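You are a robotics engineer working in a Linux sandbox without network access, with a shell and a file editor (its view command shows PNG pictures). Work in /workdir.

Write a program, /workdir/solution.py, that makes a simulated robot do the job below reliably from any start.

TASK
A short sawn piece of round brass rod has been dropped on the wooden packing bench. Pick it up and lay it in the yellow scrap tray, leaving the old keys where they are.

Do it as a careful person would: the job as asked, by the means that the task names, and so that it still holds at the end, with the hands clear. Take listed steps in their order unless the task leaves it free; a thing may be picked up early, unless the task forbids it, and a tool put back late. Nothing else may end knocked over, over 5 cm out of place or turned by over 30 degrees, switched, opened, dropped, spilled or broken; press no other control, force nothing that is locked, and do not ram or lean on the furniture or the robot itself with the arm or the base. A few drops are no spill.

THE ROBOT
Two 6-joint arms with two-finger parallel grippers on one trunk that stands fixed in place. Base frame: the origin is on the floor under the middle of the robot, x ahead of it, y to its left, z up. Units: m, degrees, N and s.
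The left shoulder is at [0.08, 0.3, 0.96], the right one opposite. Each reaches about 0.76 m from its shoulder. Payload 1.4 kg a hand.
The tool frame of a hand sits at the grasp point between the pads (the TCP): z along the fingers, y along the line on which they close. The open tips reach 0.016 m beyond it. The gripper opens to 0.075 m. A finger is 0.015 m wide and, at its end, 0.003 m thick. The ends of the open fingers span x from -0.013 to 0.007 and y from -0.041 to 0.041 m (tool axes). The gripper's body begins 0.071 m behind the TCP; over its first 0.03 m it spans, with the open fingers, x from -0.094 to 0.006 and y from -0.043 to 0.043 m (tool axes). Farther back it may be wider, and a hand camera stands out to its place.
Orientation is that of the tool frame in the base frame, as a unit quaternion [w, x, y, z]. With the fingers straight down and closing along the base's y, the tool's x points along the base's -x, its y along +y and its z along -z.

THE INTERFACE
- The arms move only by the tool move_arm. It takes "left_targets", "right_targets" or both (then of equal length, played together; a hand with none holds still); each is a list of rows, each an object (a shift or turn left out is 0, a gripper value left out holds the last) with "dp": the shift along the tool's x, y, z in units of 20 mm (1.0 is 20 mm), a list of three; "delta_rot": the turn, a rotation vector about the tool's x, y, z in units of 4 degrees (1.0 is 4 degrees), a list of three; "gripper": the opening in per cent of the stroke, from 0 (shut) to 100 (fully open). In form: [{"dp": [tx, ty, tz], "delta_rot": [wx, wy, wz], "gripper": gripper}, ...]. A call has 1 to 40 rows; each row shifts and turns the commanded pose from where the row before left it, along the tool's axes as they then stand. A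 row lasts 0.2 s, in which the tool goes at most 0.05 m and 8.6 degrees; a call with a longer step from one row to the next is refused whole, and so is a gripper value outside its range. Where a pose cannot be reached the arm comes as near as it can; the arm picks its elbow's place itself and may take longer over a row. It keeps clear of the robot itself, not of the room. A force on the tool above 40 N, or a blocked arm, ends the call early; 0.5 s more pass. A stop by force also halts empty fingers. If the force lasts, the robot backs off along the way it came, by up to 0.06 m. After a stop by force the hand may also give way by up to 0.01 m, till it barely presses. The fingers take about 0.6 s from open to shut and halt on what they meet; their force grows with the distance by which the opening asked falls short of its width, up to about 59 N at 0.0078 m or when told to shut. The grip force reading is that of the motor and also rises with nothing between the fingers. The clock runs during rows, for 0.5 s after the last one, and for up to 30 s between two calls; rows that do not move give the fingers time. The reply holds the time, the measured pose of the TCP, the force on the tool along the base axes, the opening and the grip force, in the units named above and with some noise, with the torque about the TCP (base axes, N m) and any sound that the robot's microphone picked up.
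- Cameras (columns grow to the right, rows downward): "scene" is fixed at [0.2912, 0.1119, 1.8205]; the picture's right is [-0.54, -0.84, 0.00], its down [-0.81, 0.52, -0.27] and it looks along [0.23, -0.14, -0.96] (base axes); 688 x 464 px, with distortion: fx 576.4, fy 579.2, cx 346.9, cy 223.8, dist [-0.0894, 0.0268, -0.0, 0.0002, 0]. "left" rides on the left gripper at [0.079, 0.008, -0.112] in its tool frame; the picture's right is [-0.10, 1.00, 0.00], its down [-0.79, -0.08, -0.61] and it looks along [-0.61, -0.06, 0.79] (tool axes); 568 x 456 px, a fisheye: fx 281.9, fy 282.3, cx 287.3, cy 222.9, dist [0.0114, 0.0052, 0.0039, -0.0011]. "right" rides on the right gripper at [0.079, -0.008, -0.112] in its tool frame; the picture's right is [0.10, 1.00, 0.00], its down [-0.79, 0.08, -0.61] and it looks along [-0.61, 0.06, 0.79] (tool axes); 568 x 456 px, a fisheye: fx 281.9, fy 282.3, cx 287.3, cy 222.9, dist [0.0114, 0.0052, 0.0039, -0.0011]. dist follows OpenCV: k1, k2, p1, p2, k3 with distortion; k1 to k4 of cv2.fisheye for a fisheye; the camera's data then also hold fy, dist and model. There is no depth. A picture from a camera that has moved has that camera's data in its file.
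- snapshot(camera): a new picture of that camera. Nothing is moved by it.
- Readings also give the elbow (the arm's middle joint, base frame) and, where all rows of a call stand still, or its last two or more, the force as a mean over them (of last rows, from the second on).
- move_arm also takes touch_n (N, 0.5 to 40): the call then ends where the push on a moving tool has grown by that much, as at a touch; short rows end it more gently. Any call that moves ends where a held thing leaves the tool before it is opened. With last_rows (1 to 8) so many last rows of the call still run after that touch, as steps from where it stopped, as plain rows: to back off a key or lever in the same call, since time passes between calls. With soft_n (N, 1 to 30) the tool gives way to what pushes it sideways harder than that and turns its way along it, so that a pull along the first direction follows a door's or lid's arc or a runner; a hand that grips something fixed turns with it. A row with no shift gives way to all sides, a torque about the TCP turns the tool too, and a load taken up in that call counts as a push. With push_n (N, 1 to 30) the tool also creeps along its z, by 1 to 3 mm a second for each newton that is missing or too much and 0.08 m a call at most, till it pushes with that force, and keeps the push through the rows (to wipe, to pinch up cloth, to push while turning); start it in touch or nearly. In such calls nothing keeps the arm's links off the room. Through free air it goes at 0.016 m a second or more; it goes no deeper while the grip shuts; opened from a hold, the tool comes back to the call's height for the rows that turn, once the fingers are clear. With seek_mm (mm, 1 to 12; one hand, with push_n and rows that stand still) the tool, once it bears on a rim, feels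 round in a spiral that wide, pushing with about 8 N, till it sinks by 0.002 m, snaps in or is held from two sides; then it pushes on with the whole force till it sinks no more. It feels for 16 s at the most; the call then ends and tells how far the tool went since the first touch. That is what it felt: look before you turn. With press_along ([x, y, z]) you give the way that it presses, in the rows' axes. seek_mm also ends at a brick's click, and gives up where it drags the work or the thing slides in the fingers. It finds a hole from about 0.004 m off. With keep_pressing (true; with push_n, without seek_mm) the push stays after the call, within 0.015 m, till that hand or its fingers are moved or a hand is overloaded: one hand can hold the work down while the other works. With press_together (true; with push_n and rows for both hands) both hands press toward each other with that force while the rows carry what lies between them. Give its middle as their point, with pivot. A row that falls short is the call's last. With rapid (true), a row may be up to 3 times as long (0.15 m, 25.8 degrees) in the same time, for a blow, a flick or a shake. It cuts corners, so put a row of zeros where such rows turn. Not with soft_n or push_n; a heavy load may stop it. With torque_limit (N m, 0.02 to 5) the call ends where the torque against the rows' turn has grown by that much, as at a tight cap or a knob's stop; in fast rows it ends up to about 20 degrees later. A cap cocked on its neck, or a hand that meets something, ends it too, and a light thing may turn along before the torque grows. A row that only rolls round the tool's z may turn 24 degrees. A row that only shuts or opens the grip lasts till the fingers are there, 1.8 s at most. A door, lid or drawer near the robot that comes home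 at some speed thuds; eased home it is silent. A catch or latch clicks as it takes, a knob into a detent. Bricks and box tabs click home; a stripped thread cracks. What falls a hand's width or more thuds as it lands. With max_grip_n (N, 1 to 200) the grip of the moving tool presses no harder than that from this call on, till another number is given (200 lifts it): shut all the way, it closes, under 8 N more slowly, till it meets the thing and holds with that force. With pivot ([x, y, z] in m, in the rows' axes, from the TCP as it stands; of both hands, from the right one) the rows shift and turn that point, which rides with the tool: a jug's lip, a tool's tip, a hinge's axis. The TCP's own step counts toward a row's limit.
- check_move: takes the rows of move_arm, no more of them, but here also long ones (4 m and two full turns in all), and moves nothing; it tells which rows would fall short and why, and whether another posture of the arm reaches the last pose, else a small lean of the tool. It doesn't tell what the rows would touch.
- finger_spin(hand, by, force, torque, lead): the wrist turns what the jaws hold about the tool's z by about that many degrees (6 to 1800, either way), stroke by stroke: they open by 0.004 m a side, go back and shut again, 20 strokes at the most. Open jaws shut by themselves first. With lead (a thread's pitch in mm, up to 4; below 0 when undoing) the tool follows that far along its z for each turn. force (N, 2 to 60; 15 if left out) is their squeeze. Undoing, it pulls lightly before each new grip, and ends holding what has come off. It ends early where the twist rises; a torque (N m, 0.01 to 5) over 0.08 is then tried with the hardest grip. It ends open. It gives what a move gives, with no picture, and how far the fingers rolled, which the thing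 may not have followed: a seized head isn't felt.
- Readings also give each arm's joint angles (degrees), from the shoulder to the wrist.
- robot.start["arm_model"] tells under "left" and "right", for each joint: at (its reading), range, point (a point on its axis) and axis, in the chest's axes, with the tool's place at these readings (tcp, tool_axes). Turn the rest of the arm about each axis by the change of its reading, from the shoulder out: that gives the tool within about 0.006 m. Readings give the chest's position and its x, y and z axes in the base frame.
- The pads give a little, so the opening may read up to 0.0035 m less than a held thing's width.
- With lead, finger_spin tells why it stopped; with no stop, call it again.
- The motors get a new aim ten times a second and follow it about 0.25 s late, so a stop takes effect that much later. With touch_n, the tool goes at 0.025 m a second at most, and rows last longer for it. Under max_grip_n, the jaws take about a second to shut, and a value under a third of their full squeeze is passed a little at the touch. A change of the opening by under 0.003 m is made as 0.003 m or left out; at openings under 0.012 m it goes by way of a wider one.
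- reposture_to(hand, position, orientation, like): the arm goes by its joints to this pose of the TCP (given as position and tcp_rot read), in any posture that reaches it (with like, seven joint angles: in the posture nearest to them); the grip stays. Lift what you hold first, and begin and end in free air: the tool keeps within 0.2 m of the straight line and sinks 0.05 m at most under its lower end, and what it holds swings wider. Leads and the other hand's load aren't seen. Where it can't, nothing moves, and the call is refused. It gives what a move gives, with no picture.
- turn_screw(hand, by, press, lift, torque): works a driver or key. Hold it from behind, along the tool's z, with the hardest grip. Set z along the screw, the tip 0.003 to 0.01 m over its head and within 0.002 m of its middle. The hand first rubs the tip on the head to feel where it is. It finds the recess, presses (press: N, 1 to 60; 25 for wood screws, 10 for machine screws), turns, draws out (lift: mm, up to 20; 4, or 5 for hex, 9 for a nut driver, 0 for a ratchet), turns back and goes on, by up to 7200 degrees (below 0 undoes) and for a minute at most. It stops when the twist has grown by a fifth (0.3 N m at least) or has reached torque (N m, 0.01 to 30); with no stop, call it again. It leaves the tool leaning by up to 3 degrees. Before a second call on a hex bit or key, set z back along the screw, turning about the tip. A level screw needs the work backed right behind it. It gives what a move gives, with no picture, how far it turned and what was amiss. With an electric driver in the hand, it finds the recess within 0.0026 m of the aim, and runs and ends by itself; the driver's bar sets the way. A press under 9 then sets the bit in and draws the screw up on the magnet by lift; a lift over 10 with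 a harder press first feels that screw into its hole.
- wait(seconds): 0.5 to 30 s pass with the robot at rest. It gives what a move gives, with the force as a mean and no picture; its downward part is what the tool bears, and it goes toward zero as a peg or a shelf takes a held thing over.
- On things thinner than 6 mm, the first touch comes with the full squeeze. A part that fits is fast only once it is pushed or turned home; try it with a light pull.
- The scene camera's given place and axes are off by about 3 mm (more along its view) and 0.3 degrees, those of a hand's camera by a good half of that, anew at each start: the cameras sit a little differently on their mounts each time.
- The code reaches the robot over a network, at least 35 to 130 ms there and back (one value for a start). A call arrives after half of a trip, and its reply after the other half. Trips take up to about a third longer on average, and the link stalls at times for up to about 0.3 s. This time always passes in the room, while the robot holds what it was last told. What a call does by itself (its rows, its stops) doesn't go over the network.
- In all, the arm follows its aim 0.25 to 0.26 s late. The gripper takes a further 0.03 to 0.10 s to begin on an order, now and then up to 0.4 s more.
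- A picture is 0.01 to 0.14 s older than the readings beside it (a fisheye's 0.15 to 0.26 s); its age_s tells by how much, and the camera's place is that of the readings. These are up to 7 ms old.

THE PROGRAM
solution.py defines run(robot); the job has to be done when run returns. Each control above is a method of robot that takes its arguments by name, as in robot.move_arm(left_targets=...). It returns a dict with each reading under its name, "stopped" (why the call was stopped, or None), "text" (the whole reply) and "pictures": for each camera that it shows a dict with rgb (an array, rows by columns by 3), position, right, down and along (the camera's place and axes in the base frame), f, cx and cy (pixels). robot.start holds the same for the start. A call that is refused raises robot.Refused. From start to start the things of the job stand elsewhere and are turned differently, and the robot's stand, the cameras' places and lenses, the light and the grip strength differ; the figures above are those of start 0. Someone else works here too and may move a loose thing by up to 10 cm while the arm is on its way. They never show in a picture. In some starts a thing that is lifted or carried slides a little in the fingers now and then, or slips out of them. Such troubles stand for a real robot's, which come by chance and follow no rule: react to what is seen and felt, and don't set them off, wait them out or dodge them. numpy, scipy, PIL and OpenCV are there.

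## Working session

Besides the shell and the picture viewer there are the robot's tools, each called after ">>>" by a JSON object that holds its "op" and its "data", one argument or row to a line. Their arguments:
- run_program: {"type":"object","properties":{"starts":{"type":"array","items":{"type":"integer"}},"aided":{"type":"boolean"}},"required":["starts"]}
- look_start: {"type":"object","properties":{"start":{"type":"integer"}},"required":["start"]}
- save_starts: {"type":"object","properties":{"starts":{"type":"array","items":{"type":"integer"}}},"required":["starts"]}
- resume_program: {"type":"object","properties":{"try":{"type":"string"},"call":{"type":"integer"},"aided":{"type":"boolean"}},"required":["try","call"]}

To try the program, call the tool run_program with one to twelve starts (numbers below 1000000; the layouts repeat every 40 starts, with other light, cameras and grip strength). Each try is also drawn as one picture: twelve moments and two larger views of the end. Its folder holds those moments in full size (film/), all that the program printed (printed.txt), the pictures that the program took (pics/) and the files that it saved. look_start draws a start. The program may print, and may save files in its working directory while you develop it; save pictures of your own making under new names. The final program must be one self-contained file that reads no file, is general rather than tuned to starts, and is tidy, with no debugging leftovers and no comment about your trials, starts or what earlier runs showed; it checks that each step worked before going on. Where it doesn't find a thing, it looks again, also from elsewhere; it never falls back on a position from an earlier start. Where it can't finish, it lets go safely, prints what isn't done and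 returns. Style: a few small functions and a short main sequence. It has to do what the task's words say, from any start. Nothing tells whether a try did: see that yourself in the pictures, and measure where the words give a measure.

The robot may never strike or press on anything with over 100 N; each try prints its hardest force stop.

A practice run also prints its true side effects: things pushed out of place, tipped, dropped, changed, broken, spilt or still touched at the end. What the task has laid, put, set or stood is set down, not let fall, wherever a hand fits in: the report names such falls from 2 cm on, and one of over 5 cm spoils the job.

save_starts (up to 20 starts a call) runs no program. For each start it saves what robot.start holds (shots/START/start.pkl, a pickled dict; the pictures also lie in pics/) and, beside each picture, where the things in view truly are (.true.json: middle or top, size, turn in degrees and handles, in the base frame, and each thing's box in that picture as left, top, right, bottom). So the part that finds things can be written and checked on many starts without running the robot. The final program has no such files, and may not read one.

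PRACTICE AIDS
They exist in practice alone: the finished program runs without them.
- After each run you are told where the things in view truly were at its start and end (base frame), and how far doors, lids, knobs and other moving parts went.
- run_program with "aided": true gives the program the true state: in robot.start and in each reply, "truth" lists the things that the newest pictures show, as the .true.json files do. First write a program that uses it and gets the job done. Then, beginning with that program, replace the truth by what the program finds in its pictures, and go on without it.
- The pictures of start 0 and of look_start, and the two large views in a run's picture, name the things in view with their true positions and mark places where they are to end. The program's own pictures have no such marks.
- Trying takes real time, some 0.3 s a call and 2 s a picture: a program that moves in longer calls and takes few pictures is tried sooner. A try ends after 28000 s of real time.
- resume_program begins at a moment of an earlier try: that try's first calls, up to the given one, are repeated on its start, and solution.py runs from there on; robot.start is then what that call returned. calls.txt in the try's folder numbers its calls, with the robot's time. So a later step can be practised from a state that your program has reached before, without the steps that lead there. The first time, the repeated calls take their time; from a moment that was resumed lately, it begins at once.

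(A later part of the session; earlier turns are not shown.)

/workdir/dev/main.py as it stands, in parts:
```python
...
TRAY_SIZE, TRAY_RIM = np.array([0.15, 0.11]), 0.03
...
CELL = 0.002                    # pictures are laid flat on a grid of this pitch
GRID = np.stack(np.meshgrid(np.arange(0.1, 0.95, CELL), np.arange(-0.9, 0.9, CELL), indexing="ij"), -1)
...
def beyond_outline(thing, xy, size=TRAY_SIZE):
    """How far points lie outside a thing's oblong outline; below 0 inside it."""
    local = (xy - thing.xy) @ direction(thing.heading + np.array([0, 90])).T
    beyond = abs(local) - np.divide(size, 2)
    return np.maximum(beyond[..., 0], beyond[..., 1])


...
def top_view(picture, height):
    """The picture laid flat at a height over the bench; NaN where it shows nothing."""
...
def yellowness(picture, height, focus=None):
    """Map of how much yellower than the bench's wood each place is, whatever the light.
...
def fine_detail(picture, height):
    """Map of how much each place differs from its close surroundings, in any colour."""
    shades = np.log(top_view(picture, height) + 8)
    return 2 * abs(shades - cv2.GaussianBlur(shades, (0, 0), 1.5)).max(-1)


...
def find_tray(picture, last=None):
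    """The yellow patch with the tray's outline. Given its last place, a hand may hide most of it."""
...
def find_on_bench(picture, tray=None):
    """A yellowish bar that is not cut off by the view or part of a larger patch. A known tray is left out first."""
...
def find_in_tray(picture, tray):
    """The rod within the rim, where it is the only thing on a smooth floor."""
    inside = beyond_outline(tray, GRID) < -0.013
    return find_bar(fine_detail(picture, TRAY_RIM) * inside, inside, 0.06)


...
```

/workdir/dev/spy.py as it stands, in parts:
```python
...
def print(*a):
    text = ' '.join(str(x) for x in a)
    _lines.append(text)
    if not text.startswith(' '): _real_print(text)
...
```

```bash
cd /workdir && sed -n '/GRIP left 5.8/,/GRIP right 0.0/p' runs/022_start1302/log.txt | cut -c1-200; echo; sed -n '/GRIP left 17.9/,/GRIP left 0.0/p' runs/022_start1284/log.txt | cut -c1-200; echo;  sed -n '/GRIP left 11.3/,$p' runs/022_start1284/log.txt | cut -c1-200; tail -4 runs/022_start1292/log.txt
```

```text
GRIP left 5.8 tilt/lean [30.  0.] skew -43 0.02 0.07 0
 113.4 l travel.0.4       [0.3217, 0.3011, 0.9786] e[ 2. -1. -1.] F[ 2. -0.  1.] w0.0401 g0  ROD [0.561, 0.04, 0.886] y-25.0 t90
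 117.4 l travel.0.8       [0.5372, 0.0542, 0.9557] e[-1.  2.  8.] F[ 4. -1.  3.] w0.0702 g0  ROD [0.561, 0.04, 0.886] y-25.0 t90
      snap 13 left  ROD [0.561, 0.04, 0.886] y-25.0 t90
   sideways [0.0003 0.0001 0.     0.     0.     0.    ] 0.1517937 [  0.5385   0.0522   0.8974 -67.7258  30.       0.    ]
      snap 14 scene  ROD [0.561, 0.04, 0.886] y-25.0 t90
 120.5 l pick_up.0.6      [0.5386, 0.0543, 0.947] e[-0.  2.  5.] F[ 9. -4.  4.] w0.0702 g0  ROD [0.561, 0.04, 0.886] y-25.0 t90
 121.7 l sink.1.2         [0.538, 0.0545, 0.9105] e[-1.  2. -7.] F[ 8. -3.  2.] w0.0702 g0  ROD [0.561, 0.04, 0.886] y-25.0 t90
 123.2 l sink.0.3         [0.5369, 0.0543, 0.8979] e[-2.  2.  9.] F[ 7. -1.  5.] w0.0702 g0  ROD [0.561, 0.04, 0.886] y-25.0 t90
 124.2 l sink.0.7         [0.537, 0.0542, 0.8969] e[-2.  2. 21.] F[ 7. -1.  9.] w0.0703 g1  ROD [0.561, 0.04, 0.886] y-25.0 t90
 127.1 l shut.1.5         [0.5375, 0.0519, 0.8968] e[-1. -0. 21.] F[-5.  2.  4.] w0.0112 g57  ROD [0.557, 0.006, 0.887] y-67.0 t91 TRAY [0.545, -0.162] y76.0
 129.7 l lift.1.0         [0.5317, 0.0549, 0.9544] e[-3.  0. -2.] F[-0. -0. -0.] w0.0112 g57  ROD [0.551, 0.01, 0.941] y-67.0 t90
   lay 2.318088785327099 [   0.5821   -0.0423    0.8993 -102.       30.       30.    ] felt -0.0005564064605509955 rod [ 0.5779 -0.0619] Thing(xy=array([ 0.564, -0.068]), heading=78, score=0)
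 134.9 l hover.1.4        [0.5811, -0.0376, 0.9538] e[-1.  5. -5.] F[-9.  6. -3.] w0.0112 g57  ROD [0.577, -0.087, 0.941] y-100.0 t119
 135.7 l hover.1.7        [0.5825, -0.0384, 0.9292] e[  0.   4. -10.] F[ 5. -3.  1.] w0.0112 g57  ROD [0.578, -0.088, 0.917] y-100.0 t119
      snap 15 scene  ROD [0.578, -0.088, 0.917] y-100.0 t119
   tray Thing(xy=array([ 0.542, -0.168]), heading=78, score=0) 0.6617764771149015
   lay 7.372646460879915 [  0.4763   0.0451   0.899   39.2894  30.     -15.    ] felt -0.0005564064605509955 rod [0.4918 0.0578] Thing(xy=array([ 0.542, -0.168]), heading=78, score=0)
 144.3 l hover.1.4        [0.4756, 0.0453, 0.9504] e[-1.  0. -8.] F[-2.  1. -2.] w0.0112 g57  ROD [0.514, 0.075, 0.938] y40.0 t77
 145.1 l hover.1.2        [0.4748, 0.0448, 0.934] e[-2. -0. -4.] F[ 3. -3.  2.] w0.0112 g57  ROD [0.514, 0.076, 0.922] y40.0 t76
      snap 16 scene  ROD [0.514, 0.076, 0.922] y40.0 t76
   tray Thing(xy=array([ 0.542, -0.168]), heading=78, score=0) 0.9781171679496765
 148.4 l sink.0.8         [0.4749, 0.045, 0.9165] e[-1. -0. -2.] F[-1.  1.  0.] w0.0112 g57  ROD [0.514, 0.076, 0.904] y40.0 t76
 149.7 l sink.0.5         [0.4747, 0.0446, 0.9002] e[-2. -1.  6.] F[ 0. -1.  1.] w0.0112 g57  ROD [0.514, 0.075, 0.889] y40.0 t75
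 150.9 l sink.2.4         [0.4829, 0.0405, 0.8987] e[ 7. -5. 21.] F[ 2. -2.  6.] w0.0112 g56  ROD [0.523, 0.07, 0.889] y40.0 t73
   height 0.0002914433253629056
 151.8 l let_go.2.1       [0.4821, 0.0415, 0.8992] e[ 6. -4.  6.] F[-3.  3. -0.] w0.0112 g57  ROD [0.522, 0.071, 0.889] y40.0 t73
 153.0 l let_go.2.5       [0.4831, 0.0401, 0.9017] e[ 7. -5.  9.] F[-2.  2.  1.] w0.0281 g0  ROD [0.523, 0.069, 0.886] y40.0 t91
 155.4 l lift.0.6         [0.477, 0.045, 0.9584] e[ 1. -0. -3.] F[ 3. -2.  2.] w0.0282 g0  ROD [0.523, 0.069, 0.886] y40.0 t91
 156.1 l travel.0.8       [0.4765, 0.0449, 0.9718] e[ 0. -0. -8.] F[-2.  1. -2.] w0.0282 g0  ROD [0.523, 0.069, 0.886] y40.0 t91
 159.5 l travel.0.4       [0.3224, 0.3009, 0.9793] e[ 2. -1. -1.] F[2. 0. 2.] w0.0282 g0  ROD [0.523, 0.069, 0.886] y40.0 t91
      snap 17 scene  ROD [0.523, 0.069, 0.886] y40.0 t91
   survey Thing(xy=array([0.5208, 0.0668]), heading=40, score=np.float32(0.14338915)) Thing(xy=array([ 0.542, -0.168]), heading=75, score=0)
STATE beyond [111. 144. 176.] seen off 3 tray [ 0.545 -0.162] 76.0
   grip right 0.0 [ 0.5147  0.0619  0.8971 38.5196 35.      0.    ] 0 0.07
GRIP right 0.0 tilt/lean [35.  0.] skew -1 0 0.07 0

GRIP left 17.9 tilt/lean [40.  0.] skew 18 0 0.03 1
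  75.1 l travel.0.3       [0.3233, 0.2963, 0.9789] e[ 3. -2. -1.] F[ 3. -1.  2.] w0.0399 g0  ROD [0.52, 0.011, 0.886] y-20.0 t0
  78.9 l travel.0.3       [0.5191, 0.0148, 0.9517] e[0. 2. 5.] F[ 3. -2.  1.] w0.0300 g0  ROD [0.52, 0.011, 0.886] y-20.0 t0
      snap 7 left  ROD [0.52, 0.011, 0.886] y-20.0 t0
   sideways [-0.0007 -0.0084  0.      0.      0.      0.    ] 0.15609698 [ 0.5186  0.0131  0.8968 -1.5516 40.      0.    ]
      snap 8 scene  ROD [0.52, 0.011, 0.886] y-20.0 t0
  82.0 l pick_up.0.7      [0.5191, 0.0118, 0.9487] e[1. 2. 7.] F[-0.  2.  2.] w0.0300 g0  ROD [0.52, 0.011, 0.886] y-20.0 t0
  83.3 l sink.1.9         [0.5231, 0.0091, 0.9324] e[ 5. -1. 16.] F[ 3. -1.  4.] w0.0300 g0  ROD [0.52, 0.011, 0.886] y-20.0 t0 TRAY [0.573, 0.076] y164.0
  84.1 l sink.3.2         [0.5265, 0.0076, 0.9321] e[ 8. -2. 22.] F[ 2. -1.  5.] w0.0300 g0  ROD [0.52, 0.011, 0.886] y-20.0 t0 TRAY [0.577, 0.075] y164.0
  86.9 l shut.0.8         [0.5207, 0.0106, 0.916] e[3. 1. 6.] F[-5.  5. -1.] w0.0000 g46  ROD [0.52, 0.011, 0.886] y-20.0 t0 TRAY [0.576, 0.07] y166.0
  87.7 l let_go.0.8       [0.5208, 0.0106, 0.9161] e[3. 1. 6.] F[-3.  3. -1.] w0.0000 g46  ROD [0.52, 0.011, 0.886] y-20.0 t0
  88.9 l let_go.1.0       [0.5214, 0.0091, 0.916] e[ 3. -1.  6.] F[ 1. -1.  1.] w0.0169 g0  ROD [0.52, 0.011, 0.886] y-20.0 t0 TRAY [0.578, 0.073] y165.0
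Setback: the left hand missed the rod or caught something else with it.
  90.2 l travel.0.2       [0.5189, 0.0115, 0.9769] e[ 1.  2. -3.] F[-4.  4. -3.] w0.0169 g0  ROD [0.52, 0.011, 0.886] y-20.0 t0 TRAY [0.577, 0.073] y164.0
  93.8 l travel.0.3       [0.3235, 0.2962, 0.9798] e[ 4. -2. -0.] F[ 4. -1.  1.] w0.0169 g0  ROD [0.52, 0.011, 0.886] y-20.0 t0
      snap 9 scene  ROD [0.52, 0.011, 0.886] y-20.0 t0
   survey Thing(xy=array([0.5264, 0.0131]), heading=160, score=np.float32(0.11242656)) Thing(xy=array([0.586, 0.078]), heading=165, score=0)
STATE beyond [18. 20. 23.] seen off 7 tray [0.577 0.073] 164.0
   grip left 22.1 [ 0.4977  0.0176  0.8978 23.3965 40.      8.    ] 0.02 0.07
GRIP left 22.1 tilt/lean [40.  8.] skew 43 0.02 0.07 2
  98.1 l travel.0.3       [0.3232, 0.2965, 0.9795] e[ 3. -1. -0.] F[ 2. -1.  1.] w0.0169 g0  ROD [0.52, 0.011, 0.886] y-20.0 t0
 101.9 l travel.0.5       [0.489, 0.022, 0.9577] e[-2.  0.  5.] F[ 2. -2.  3.] w0.0697 g0  ROD [0.52, 0.011, 0.886] y-20.0 t0
      snap 10 left  ROD [0.52, 0.011, 0.886] y-20.0 t0
   sideways [ 0.0019 -0.0074  0.      0.      0.      0.    ] 0.13674708 [ 0.4977  0.0176  0.9026 23.3965 40.      8.    ]
      snap 11 scene  ROD [0.52, 0.011, 0.886] y-20.0 t0
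 105.3 l pick_up.0.5      [0.4871, 0.0165, 0.9514] e[-0.  1.  4.] F[-8. 10. -4.] w0.0697 g0  ROD [0.52, 0.011, 0.886] y-20.0 t0
 106.5 l sink.0.4         [0.495, 0.01, 0.927] e[-1.  1.  4.] F[-6.  6. -2.] w0.0697 g0  ROD [0.52, 0.011, 0.886] y-20.0 t0
 107.8 l sink.0.8         [0.5016, 0.0076, 0.9213] e[ 0.  2. 16.] F[ 1. -2.  5.] w0.0697 g1  ROD [0.52, 0.011, 0.886] y-20.0 t0 TRAY [0.582, 0.073] y165.0
 108.6 l sink.1.8         [0.5036, 0.009, 0.9205] e[ 2.  3. 21.] F[ 4. -5.  7.] w0.0699 g0  ROD [0.52, 0.011, 0.886] y-20.0 t0 TRAY [0.583, 0.074] y165.0
 111.4 l shut.2.7         [0.507, 0.0043, 0.914] e[ 5. -1. 18.] F[ 2. -3.  6.] w0.0000 g46  ROD [0.524, 0.019, 0.886] y17.0 t0 TRAY [0.61, 0.118] y155.0
 112.4 l let_go.1.7       [0.504, 0.0052, 0.9149] e[ 3. -1.  7.] F[-4.  4. -1.] w0.0000 g46  ROD [0.524, 0.02, 0.886] y17.0 t0
 114.1 l let_go.1.8       [0.5043, 0.0045, 0.9154] e[ 3. -2.  7.] F[ 2. -3.  2.] w0.0169 g0  ROD [0.524, 0.02, 0.886] y17.0 t0
Setback: the left hand missed the rod or caught something else with it.
 115.4 l travel.0.9       [0.4762, 0.0253, 0.9739] e[ 3.  1. -6.] F[ 9. -9.  3.] w0.0169 g0  ROD [0.524, 0.02, 0.886] y17.0 t0
 119.0 l travel.0.4       [0.3241, 0.2978, 0.9787] e[ 4. -0. -1.] F[ 3. -1.  1.] w0.0169 g0  ROD [0.524, 0.02, 0.886] y17.0 t0
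      snap 12 scene  ROD [0.524, 0.02, 0.886] y17.0 t0
   survey Thing(xy=array([0.5307, 0.0231]), heading=15, score=np.float32(0.12696958)) Thing(xy=array([0.62 , 0.122]), heading=156, score=0)
STATE beyond [97. 70. 43.] seen off 7 tray [0.61  0.118] 155.0
   grip left 0.0 [ 0.5232  0.0211  0.8971 14.5294 35.      0.    ] 0 0.07
GRIP left 0.0 tilt/lean [35.  0.] skew 0 0 0.07 0

GRIP left 11.3 tilt/lean [40.  4.] skew -8 0.02 0.03 0
 202.6 l travel.2.7       [0.3325, 0.3007, 0.9672] e[ 13.   3. -13.] F[ 2. -0.  0.] w0.0402 g0  ROD [0.514, 0.148, 0.886] y52.0 t1
 206.3 l travel.3.4       [0.5045, 0.1255, 0.9496] e[ 4. -5.  1.] F[1. 0. 2.] w0.0302 g0  ROD [0.514, 0.148, 0.886] y52.0 t1
      snap 19 left  ROD [0.514, 0.148, 0.886] y52.0 t1
   sideways [ 0.0046 -0.0053  0.      0.      0.      0.    ] 0.15767969 [ 0.5004  0.13    0.8984 42.0886 40.      4.    ]
      snap 20 scene  ROD [0.514, 0.148, 0.886] y52.0 t1
 209.8 l pick_up.3.0      [0.506, 0.1218, 0.9388] e[ 1. -3. -5.] F[-6.  5. -3.] w0.0302 g0  ROD [0.514, 0.148, 0.886] y52.0 t1
 211.1 l sink.3.3         [0.5099, 0.1198, 0.9208] e[ 5. -5.  2.] F[-1.  1.  1.] w0.0302 g0  ROD [0.514, 0.148, 0.886] y52.0 t1 TRAY [0.613, 0.117] y156.0
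 212.3 l sink.3.8         [0.5119, 0.1203, 0.9112] e[ 7. -4. 12.] F[ 0. -1.  6.] w0.0302 g0  ROD [0.515, 0.148, 0.886] y52.0 t0 TRAY [0.616, 0.117] y157.0
 213.3 l sink.4.5         [0.5124, 0.121, 0.9103] e[ 7. -4. 21.] F[ 3. -5.  9.] w0.0302 g1  ROD [0.515, 0.148, 0.886] y52.0 t0
 215.9 l shut.5.6         [0.5172, 0.122, 0.912] e[12. -3. 23.] F[-0. -0.  7.] w0.0000 g46  ROD [0.529, 0.139, 0.886] y59.0 t0
 217.1 l let_go.3.8       [0.511, 0.1204, 0.9114] e[ 6. -4.  5.] F[-7.  5. -0.] w0.0000 g46  ROD [0.528, 0.139, 0.886] y59.0 t0
 219.3 l let_go.4.0       [0.5106, 0.1199, 0.9111] e[ 6. -5.  5.] F[1. 1. 0.] w0.0169 g0  ROD [0.534, 0.135, 0.886] y68.0 t0
Setback: the left hand missed the rod or caught something else with it.
 220.5 l travel.3.1       [0.5072, 0.1202, 0.9782] e[ 2. -4. -2.] F[-4.  3. -3.] w0.0169 g0  ROD [0.534, 0.135, 0.886] y68.0 t0
 223.9 l travel.2.8       [0.3317, 0.2996, 0.9662] e[ 12.   2. -14.] F[ 4. -1.  1.] w0.0169 g0  ROD [0.534, 0.135, 0.886] y68.0 t0
      snap 21 scene  ROD [0.534, 0.135, 0.886] y68.0 t0
   survey Thing(xy=array([0.5415, 0.1429]), heading=70, score=np.float32(0.08059006)) Thing(xy=array([0.624, 0.12 ]), heading=156, score=0)
STATE beyond [7. 8. 8.] seen off 11 tray [0.616 0.117] 157.0
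DRAW right 18.7
   draw right 18.7073117169328 [  0.5566   0.1413   0.9056 -67.3878   0.      38.    ] [-0.087  -0.0362  0.      0.      0.      0.    ] 0
 227.7 r travel.0.3       [0.3197, -0.2984, 0.9794] e[-0. -0. -1.] F[-0. -0. -1.] w0.0750 g0  ROD [0.534, 0.135, 0.886] y68.0 t0
 232.5 r travel.0.3       [0.5423, 0.128, 0.9598] e[-2. -2.  4.] F[-7. -6. -2.] w0.0000 g43  ROD [0.534, 0.135, 0.886] y68.0 t0
      snap 22 right  ROD [0.534, 0.135, 0.886] y68.0 t0
   sideways None 0.045 [  0.5566   0.1413   0.9056 -67.3878   0.      38.    ]
      snap 23 scene  ROD [0.534, 0.135, 0.886] y68.0 t0
Setback: the rod is no longer where it was.
 235.8 r travel.1.6       [0.5361, 0.1226, 0.9631] e[ -0.  -1. -17.] F[ 4.  3. -2.] w0.0000 g44  ROD [0.534, 0.135, 0.886] y68.0 t0
 240.7 r travel.0.1       [0.321, -0.2966, 0.9792] e[ 1.  1. -1.] F[-1.  2. -1.] w0.0000 g43  ROD [0.534, 0.135, 0.886] y68.0 t0
      snap 24 scene  ROD [0.534, 0.135, 0.886] y68.0 t0
   survey Thing(xy=array([0.5409, 0.1423]), heading=70, score=np.float32(0.08233495)) Thing(xy=array([0.624, 0.12 ]), heading=156, score=0)
STATE beyond [7. 8. 8.] seen off 10 tray [0.616 0.117] 157.0
DRAW right 19.2
   draw right 19.1833407987046 [  0.5561   0.1407   0.9056 -67.3951   0.      38.    ] [-0.0862 -0.0359  0.      0.      0.      0.    ] 1
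 244.8 r travel.0.0       [0.321, -0.2967, 0.9792] e[ 1.  1. -1.] F[1. 1. 0.] w0.0000 g43  ROD [0.534, 0.135, 0.886] y68.0 t0
 249.6 r travel.0.5       [0.55, 0.1198, 0.9588] e[-1. -3.  3.] F[-9. -8. -2.] w0.0000 g43  ROD [0.534, 0.135, 0.886] y68.0 t0
      snap 25 right  ROD [0.534, 0.135, 0.886] y68.0 t0
   sideways None 0.045 [  0.5603   0.1305   0.9056 -67.3951   0.      38.    ]
      snap 26 scene  ROD [0.534, 0.135, 0.886] y68.0 t0
 253.4 r sink.0.4         [0.5591, 0.1278, 0.9342] e[-0. -2.  9.] F[-2. -3.  1.] w0.0000 g43  ROD [0.534, 0.135, 0.886] y68.0 t0
 254.6 r sink.0.2         [0.56, 0.1292, 0.917] e[-0. -1.  5.] F[-8. -6. -2.] w0.0000 g43  ROD [0.534, 0.135, 0.886] y68.0 t0
 255.8 r sink.0.8         [0.562, 0.1305, 0.9031] e[ 2. -0.  8.] F[6. 5. 2.] w0.0000 g43  ROD [0.534, 0.135, 0.886] y68.0 t0
 256.9 r sink.3.1         [0.5678, 0.1348, 0.9007] e[ 7.  4. 20.] F[6. 6. 4.] w0.0000 g43  ROD [0.534, 0.135, 0.886] y68.0 t0 TRAY [0.616, 0.117] y156.0
 257.7 r sink.3.5         [0.5683, 0.1356, 0.9] e[ 8.  5. 21.] F[1. 0. 3.] w0.0000 g43  ROD [0.534, 0.135, 0.886] y68.0 t0
 260.7 r draw_nearer.4.9  [0.4906, 0.1012, 0.9011] e[16.  7. 22.] F[8. 6. 2.] w0.0000 g43  ROD [0.48, 0.145, 0.886] y65.0 t0 TRAY [0.539, 0.08] y155.0
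 262.3 r travel.1.1       [0.4759, 0.0916, 0.9694] e[  2.  -3. -11.] F[-1. -1. -2.] w0.0000 g43  ROD [0.477, 0.145, 0.886] y65.0 t0 TRAY [0.534, 0.078] y155.0
 266.6 r travel.0.3       [0.3226, -0.2967, 0.9783] e[ 3.  1. -2.] F[ 2. -0.  2.] w0.0000 g43  ROD [0.477, 0.145, 0.886] y65.0 t0
      snap 27 scene  ROD [0.477, 0.145, 0.886] y65.0 t0
   survey None Thing(xy=array([0.54 , 0.082]), heading=156, score=0)
 269.1 l travel.2.7       [0.3303, 0.3002, 0.9659] e[ 10.   2. -14.] F[ 2. -0.  1.] w0.0169 g0  ROD [0.477, 0.145, 0.886] y65.0 t0
 272.6 l travel.2.9       [0.4013, 0.0585, 1.0234] e[-1.  2. -7.] F[-7.  6. -6.] w0.0169 g0  ROD [0.477, 0.145, 0.886] y65.0 t0
      snap 28 scene  ROD [0.477, 0.145, 0.886] y65.0 t0
   survey Thing(xy=array([0.5309, 0.0944]), heading=50, score=np.float32(0.06231777)) Thing(xy=array([0.54 , 0.082]), heading=156, score=0)
 274.2 l travel.2.4       [0.4035, 0.0566, 0.9701] e[  1.   0. -10.] F[ 5. -3.  2.] w0.0169 g0  ROD [0.477, 0.145, 0.886] y65.0 t0
 277.2 l travel.2.7       [0.3325, 0.301, 0.9673] e[ 13.   3. -13.] F[ 0. -1. -0.] w0.0169 g0  ROD [0.477, 0.145, 0.886] y65.0 t0
STATE beyond [ 5.  5. 22.] seen off 74 tray [0.534 0.078] 155.0
Done: the rod lies in the yellow tray.
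  45.5 l travel.0.9       [0.4068, 0.063, 0.9766] e[ 1.  1. -3.] F[ 6. -5.  3.] w0.0403 g0  ROD [0.51, -0.025, 0.886] y-15.0 t90
  48.5 l travel.0.2       [0.3228, 0.3022, 0.98] e[3. 0. 0.] F[ 2. -0.  1.] w0.0403 g0  ROD [0.51, -0.025, 0.886] y-15.0 t90
STATE beyond [8. 8. 9.] seen off 74 tray [0.522 0.058] -104.0
Done: the rod lies in the yellow tray.
```

```bash
cd /workdir && cat > dev/t23.py <<'EOF'
import pickle,sys,glob
from main import *
tiles=[]
for d,ks in (('runs/022_start1292',[-1]),('runs/022_start1284',[-1,-4]),('runs/022_start1300',[12])):
    L=pickle.load(open(d+'/log.pkl','rb'))
    for k in ks:
        who,cam,r,last=L[k]; p=r['pictures']['scene']; tray=find_tray(p)
        a=find_on_bench(p,tray); b=find_in_tray(p,tray)
        print(d,k,who,tray,a,b,[(t['centre'],t['yaw']) for t in r['truth'] if t['name'] in('plug follower','brass scrap tray') and 'centre' in t])
        v=np.uint8(np.nan_to_num(top_view(p,TRAY_RIM))); i,j=np.round((tray.xy-GRID[0,0])/CELL).astype(int); sl=np.s_[i-65:i+65,j-65:j+65]
        y=np.uint8(np.clip(np.nan_to_num(yellowness(p,TRAY_RIM/2))*300+80,0,255)); f=np.uint8(np.clip(np.nan_to_num(fine_detail(p,TRAY_RIM))*1500,0,255))
        ims=[cv2.resize(x[sl],None,fx=3,fy=3,interpolation=cv2.INTER_CUBIC) for x in (v,np.dstack([y]*3),np.dstack([f]*3))]
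        o=cv2.resize(np.float32(beyond_outline(tray,GRID)[sl]),None,fx=3,fy=3)
        for im in ims: im[abs(o)<0.0004]=(255,0,0)
        ims[2][abs(o+0.013)<0.0004]=(0,255,0)
        tiles.append(np.vstack(ims))
cv2.imwrite('/tmp/tiles.png',np.hstack(tiles)[...,::-1])
EOF
OMP_NUM_THREADS=1 python3 dev/t23.py
```

```text
Traceback (most recent call last):
  File "/workdir/dev/t23.py", line 8, in <module>
    a=find_on_bench(p,tray); b=find_in_tray(p,tray)
                               ~~~~~~~~~~~~^^^^^^^^
  File "/workdir/dev/main.py", line 195, in find_in_tray
    inside = beyond_outline(tray, GRID) < -0.013
             ~~~~~~~~~~~~~~^^^^^^^^^^^^
  File "/workdir/dev/main.py", line 65, in beyond_outline
    local = (xy - thing.xy) @ direction(thing.heading + np.array([0, 90])).T
                  ^^^^^^^^
AttributeError: 'NoneType' object has no attribute 'xy'
```

View /tmp/tiles.png

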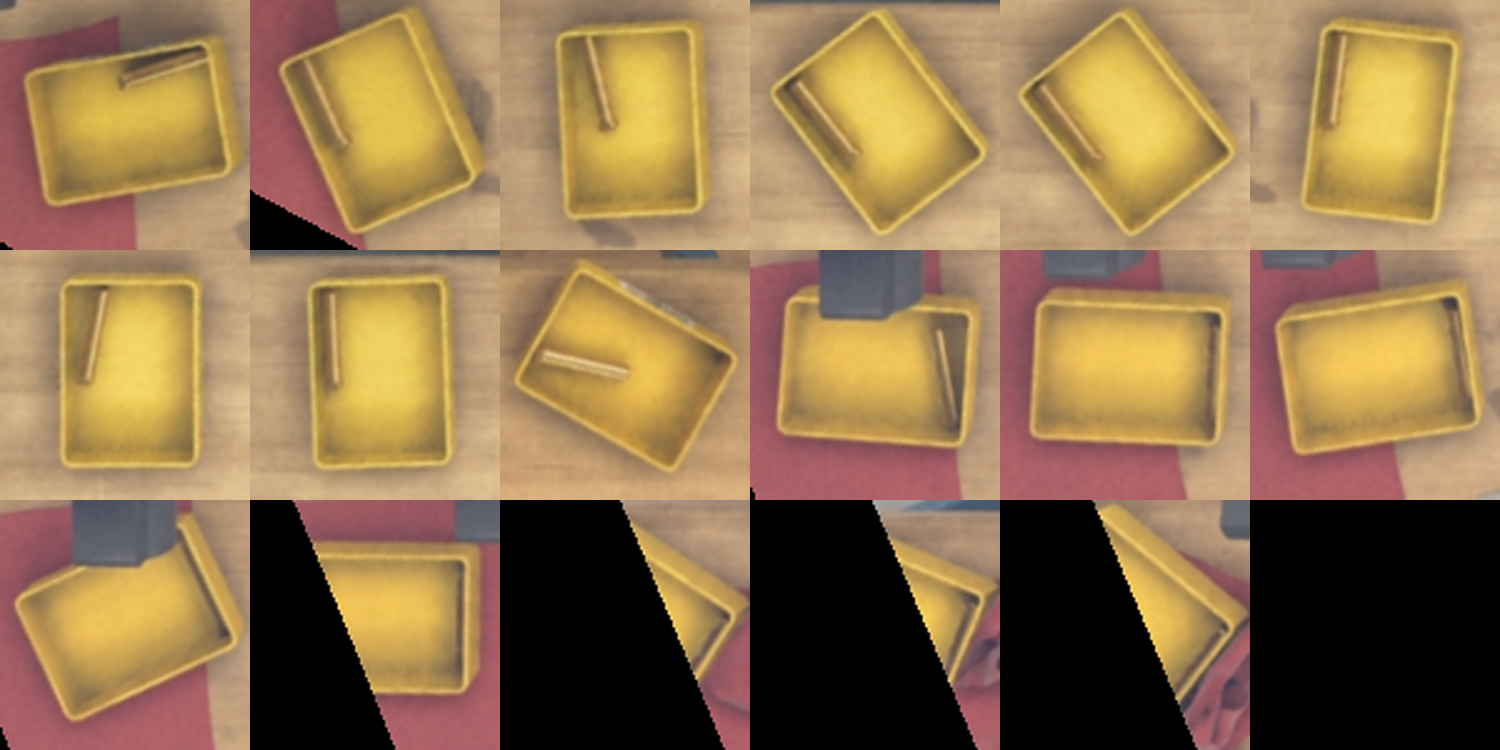

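```bash
cd /workdir && sed -i 's/tray=find_tray(p)$/tray=find_tray(p) or find_tray(L[k-1][2]["pictures"]["scene"])/' dev/t23.py && sed -i "s/(('runs\/022_start1292',\[-1\]),('runs\/022_start1284',\[-1,-4\]),('runs\/022_start1300',\[12\]))/(('runs\/022_start1292',[-2,-1]),('runs\/022_start1284',[-1,-5]))/" dev/t23.py && OMP_NUM_THREADS=1 python3 dev/t23.py; grep -h -o -E "felt [-0-9.e]+" runs/01[0-3]_*/log.txt runs/019_*/log.txt runs/02[12]_*/log.txt | awk '{printf "%.0f\n",$2*1000}' | sort -n | uniq -c | tr '\n' ';'
```

```text
runs/022_start1292 -2 views Thing(xy=array([0.522, 0.062]), heading=75, score=0) None None [([0.51, -0.025, 0.886], -15.0), ([0.522, 0.058, 0.895], -104.0)]
runs/022_start1292 -1 views Thing(xy=array([0.522, 0.062]), heading=75, score=0) None Thing(xy=array([0.54657143, 0.03914286]), heading=55, score=np.float32(0.08393278)) [([0.51, -0.025, 0.886], -15.0), ([0.522, 0.058, 0.895], -104.0)]
runs/022_start1284 -1 views Thing(xy=array([0.54 , 0.082]), heading=156, score=0) None Thing(xy=array([0.53088889, 0.09444444]), heading=50, score=np.float32(0.06231777)) [([0.477, 0.145, 0.886], 65.0), ([0.534, 0.078, 0.895], 155.0)]
runs/022_start1284 -5 views Thing(xy=array([0.624, 0.12 ]), heading=156, score=0) Thing(xy=array([0.54092308, 0.14230769]), heading=70, score=np.float32(0.08233495)) None [([0.534, 0.135, 0.886], 68.0), ([0.616, 0.117, 0.895], 157.0)]
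      1 -15;      1 -10;      3 -7;      1 -6;      3 -5;      2 -4;      8 -3;      7 -2;      3 -1;      5 -0;      1 0;      4 1;      2 2;      8 3;      1 4;      2 5;      2 7;      1 8;      1 11;      2 12;
```

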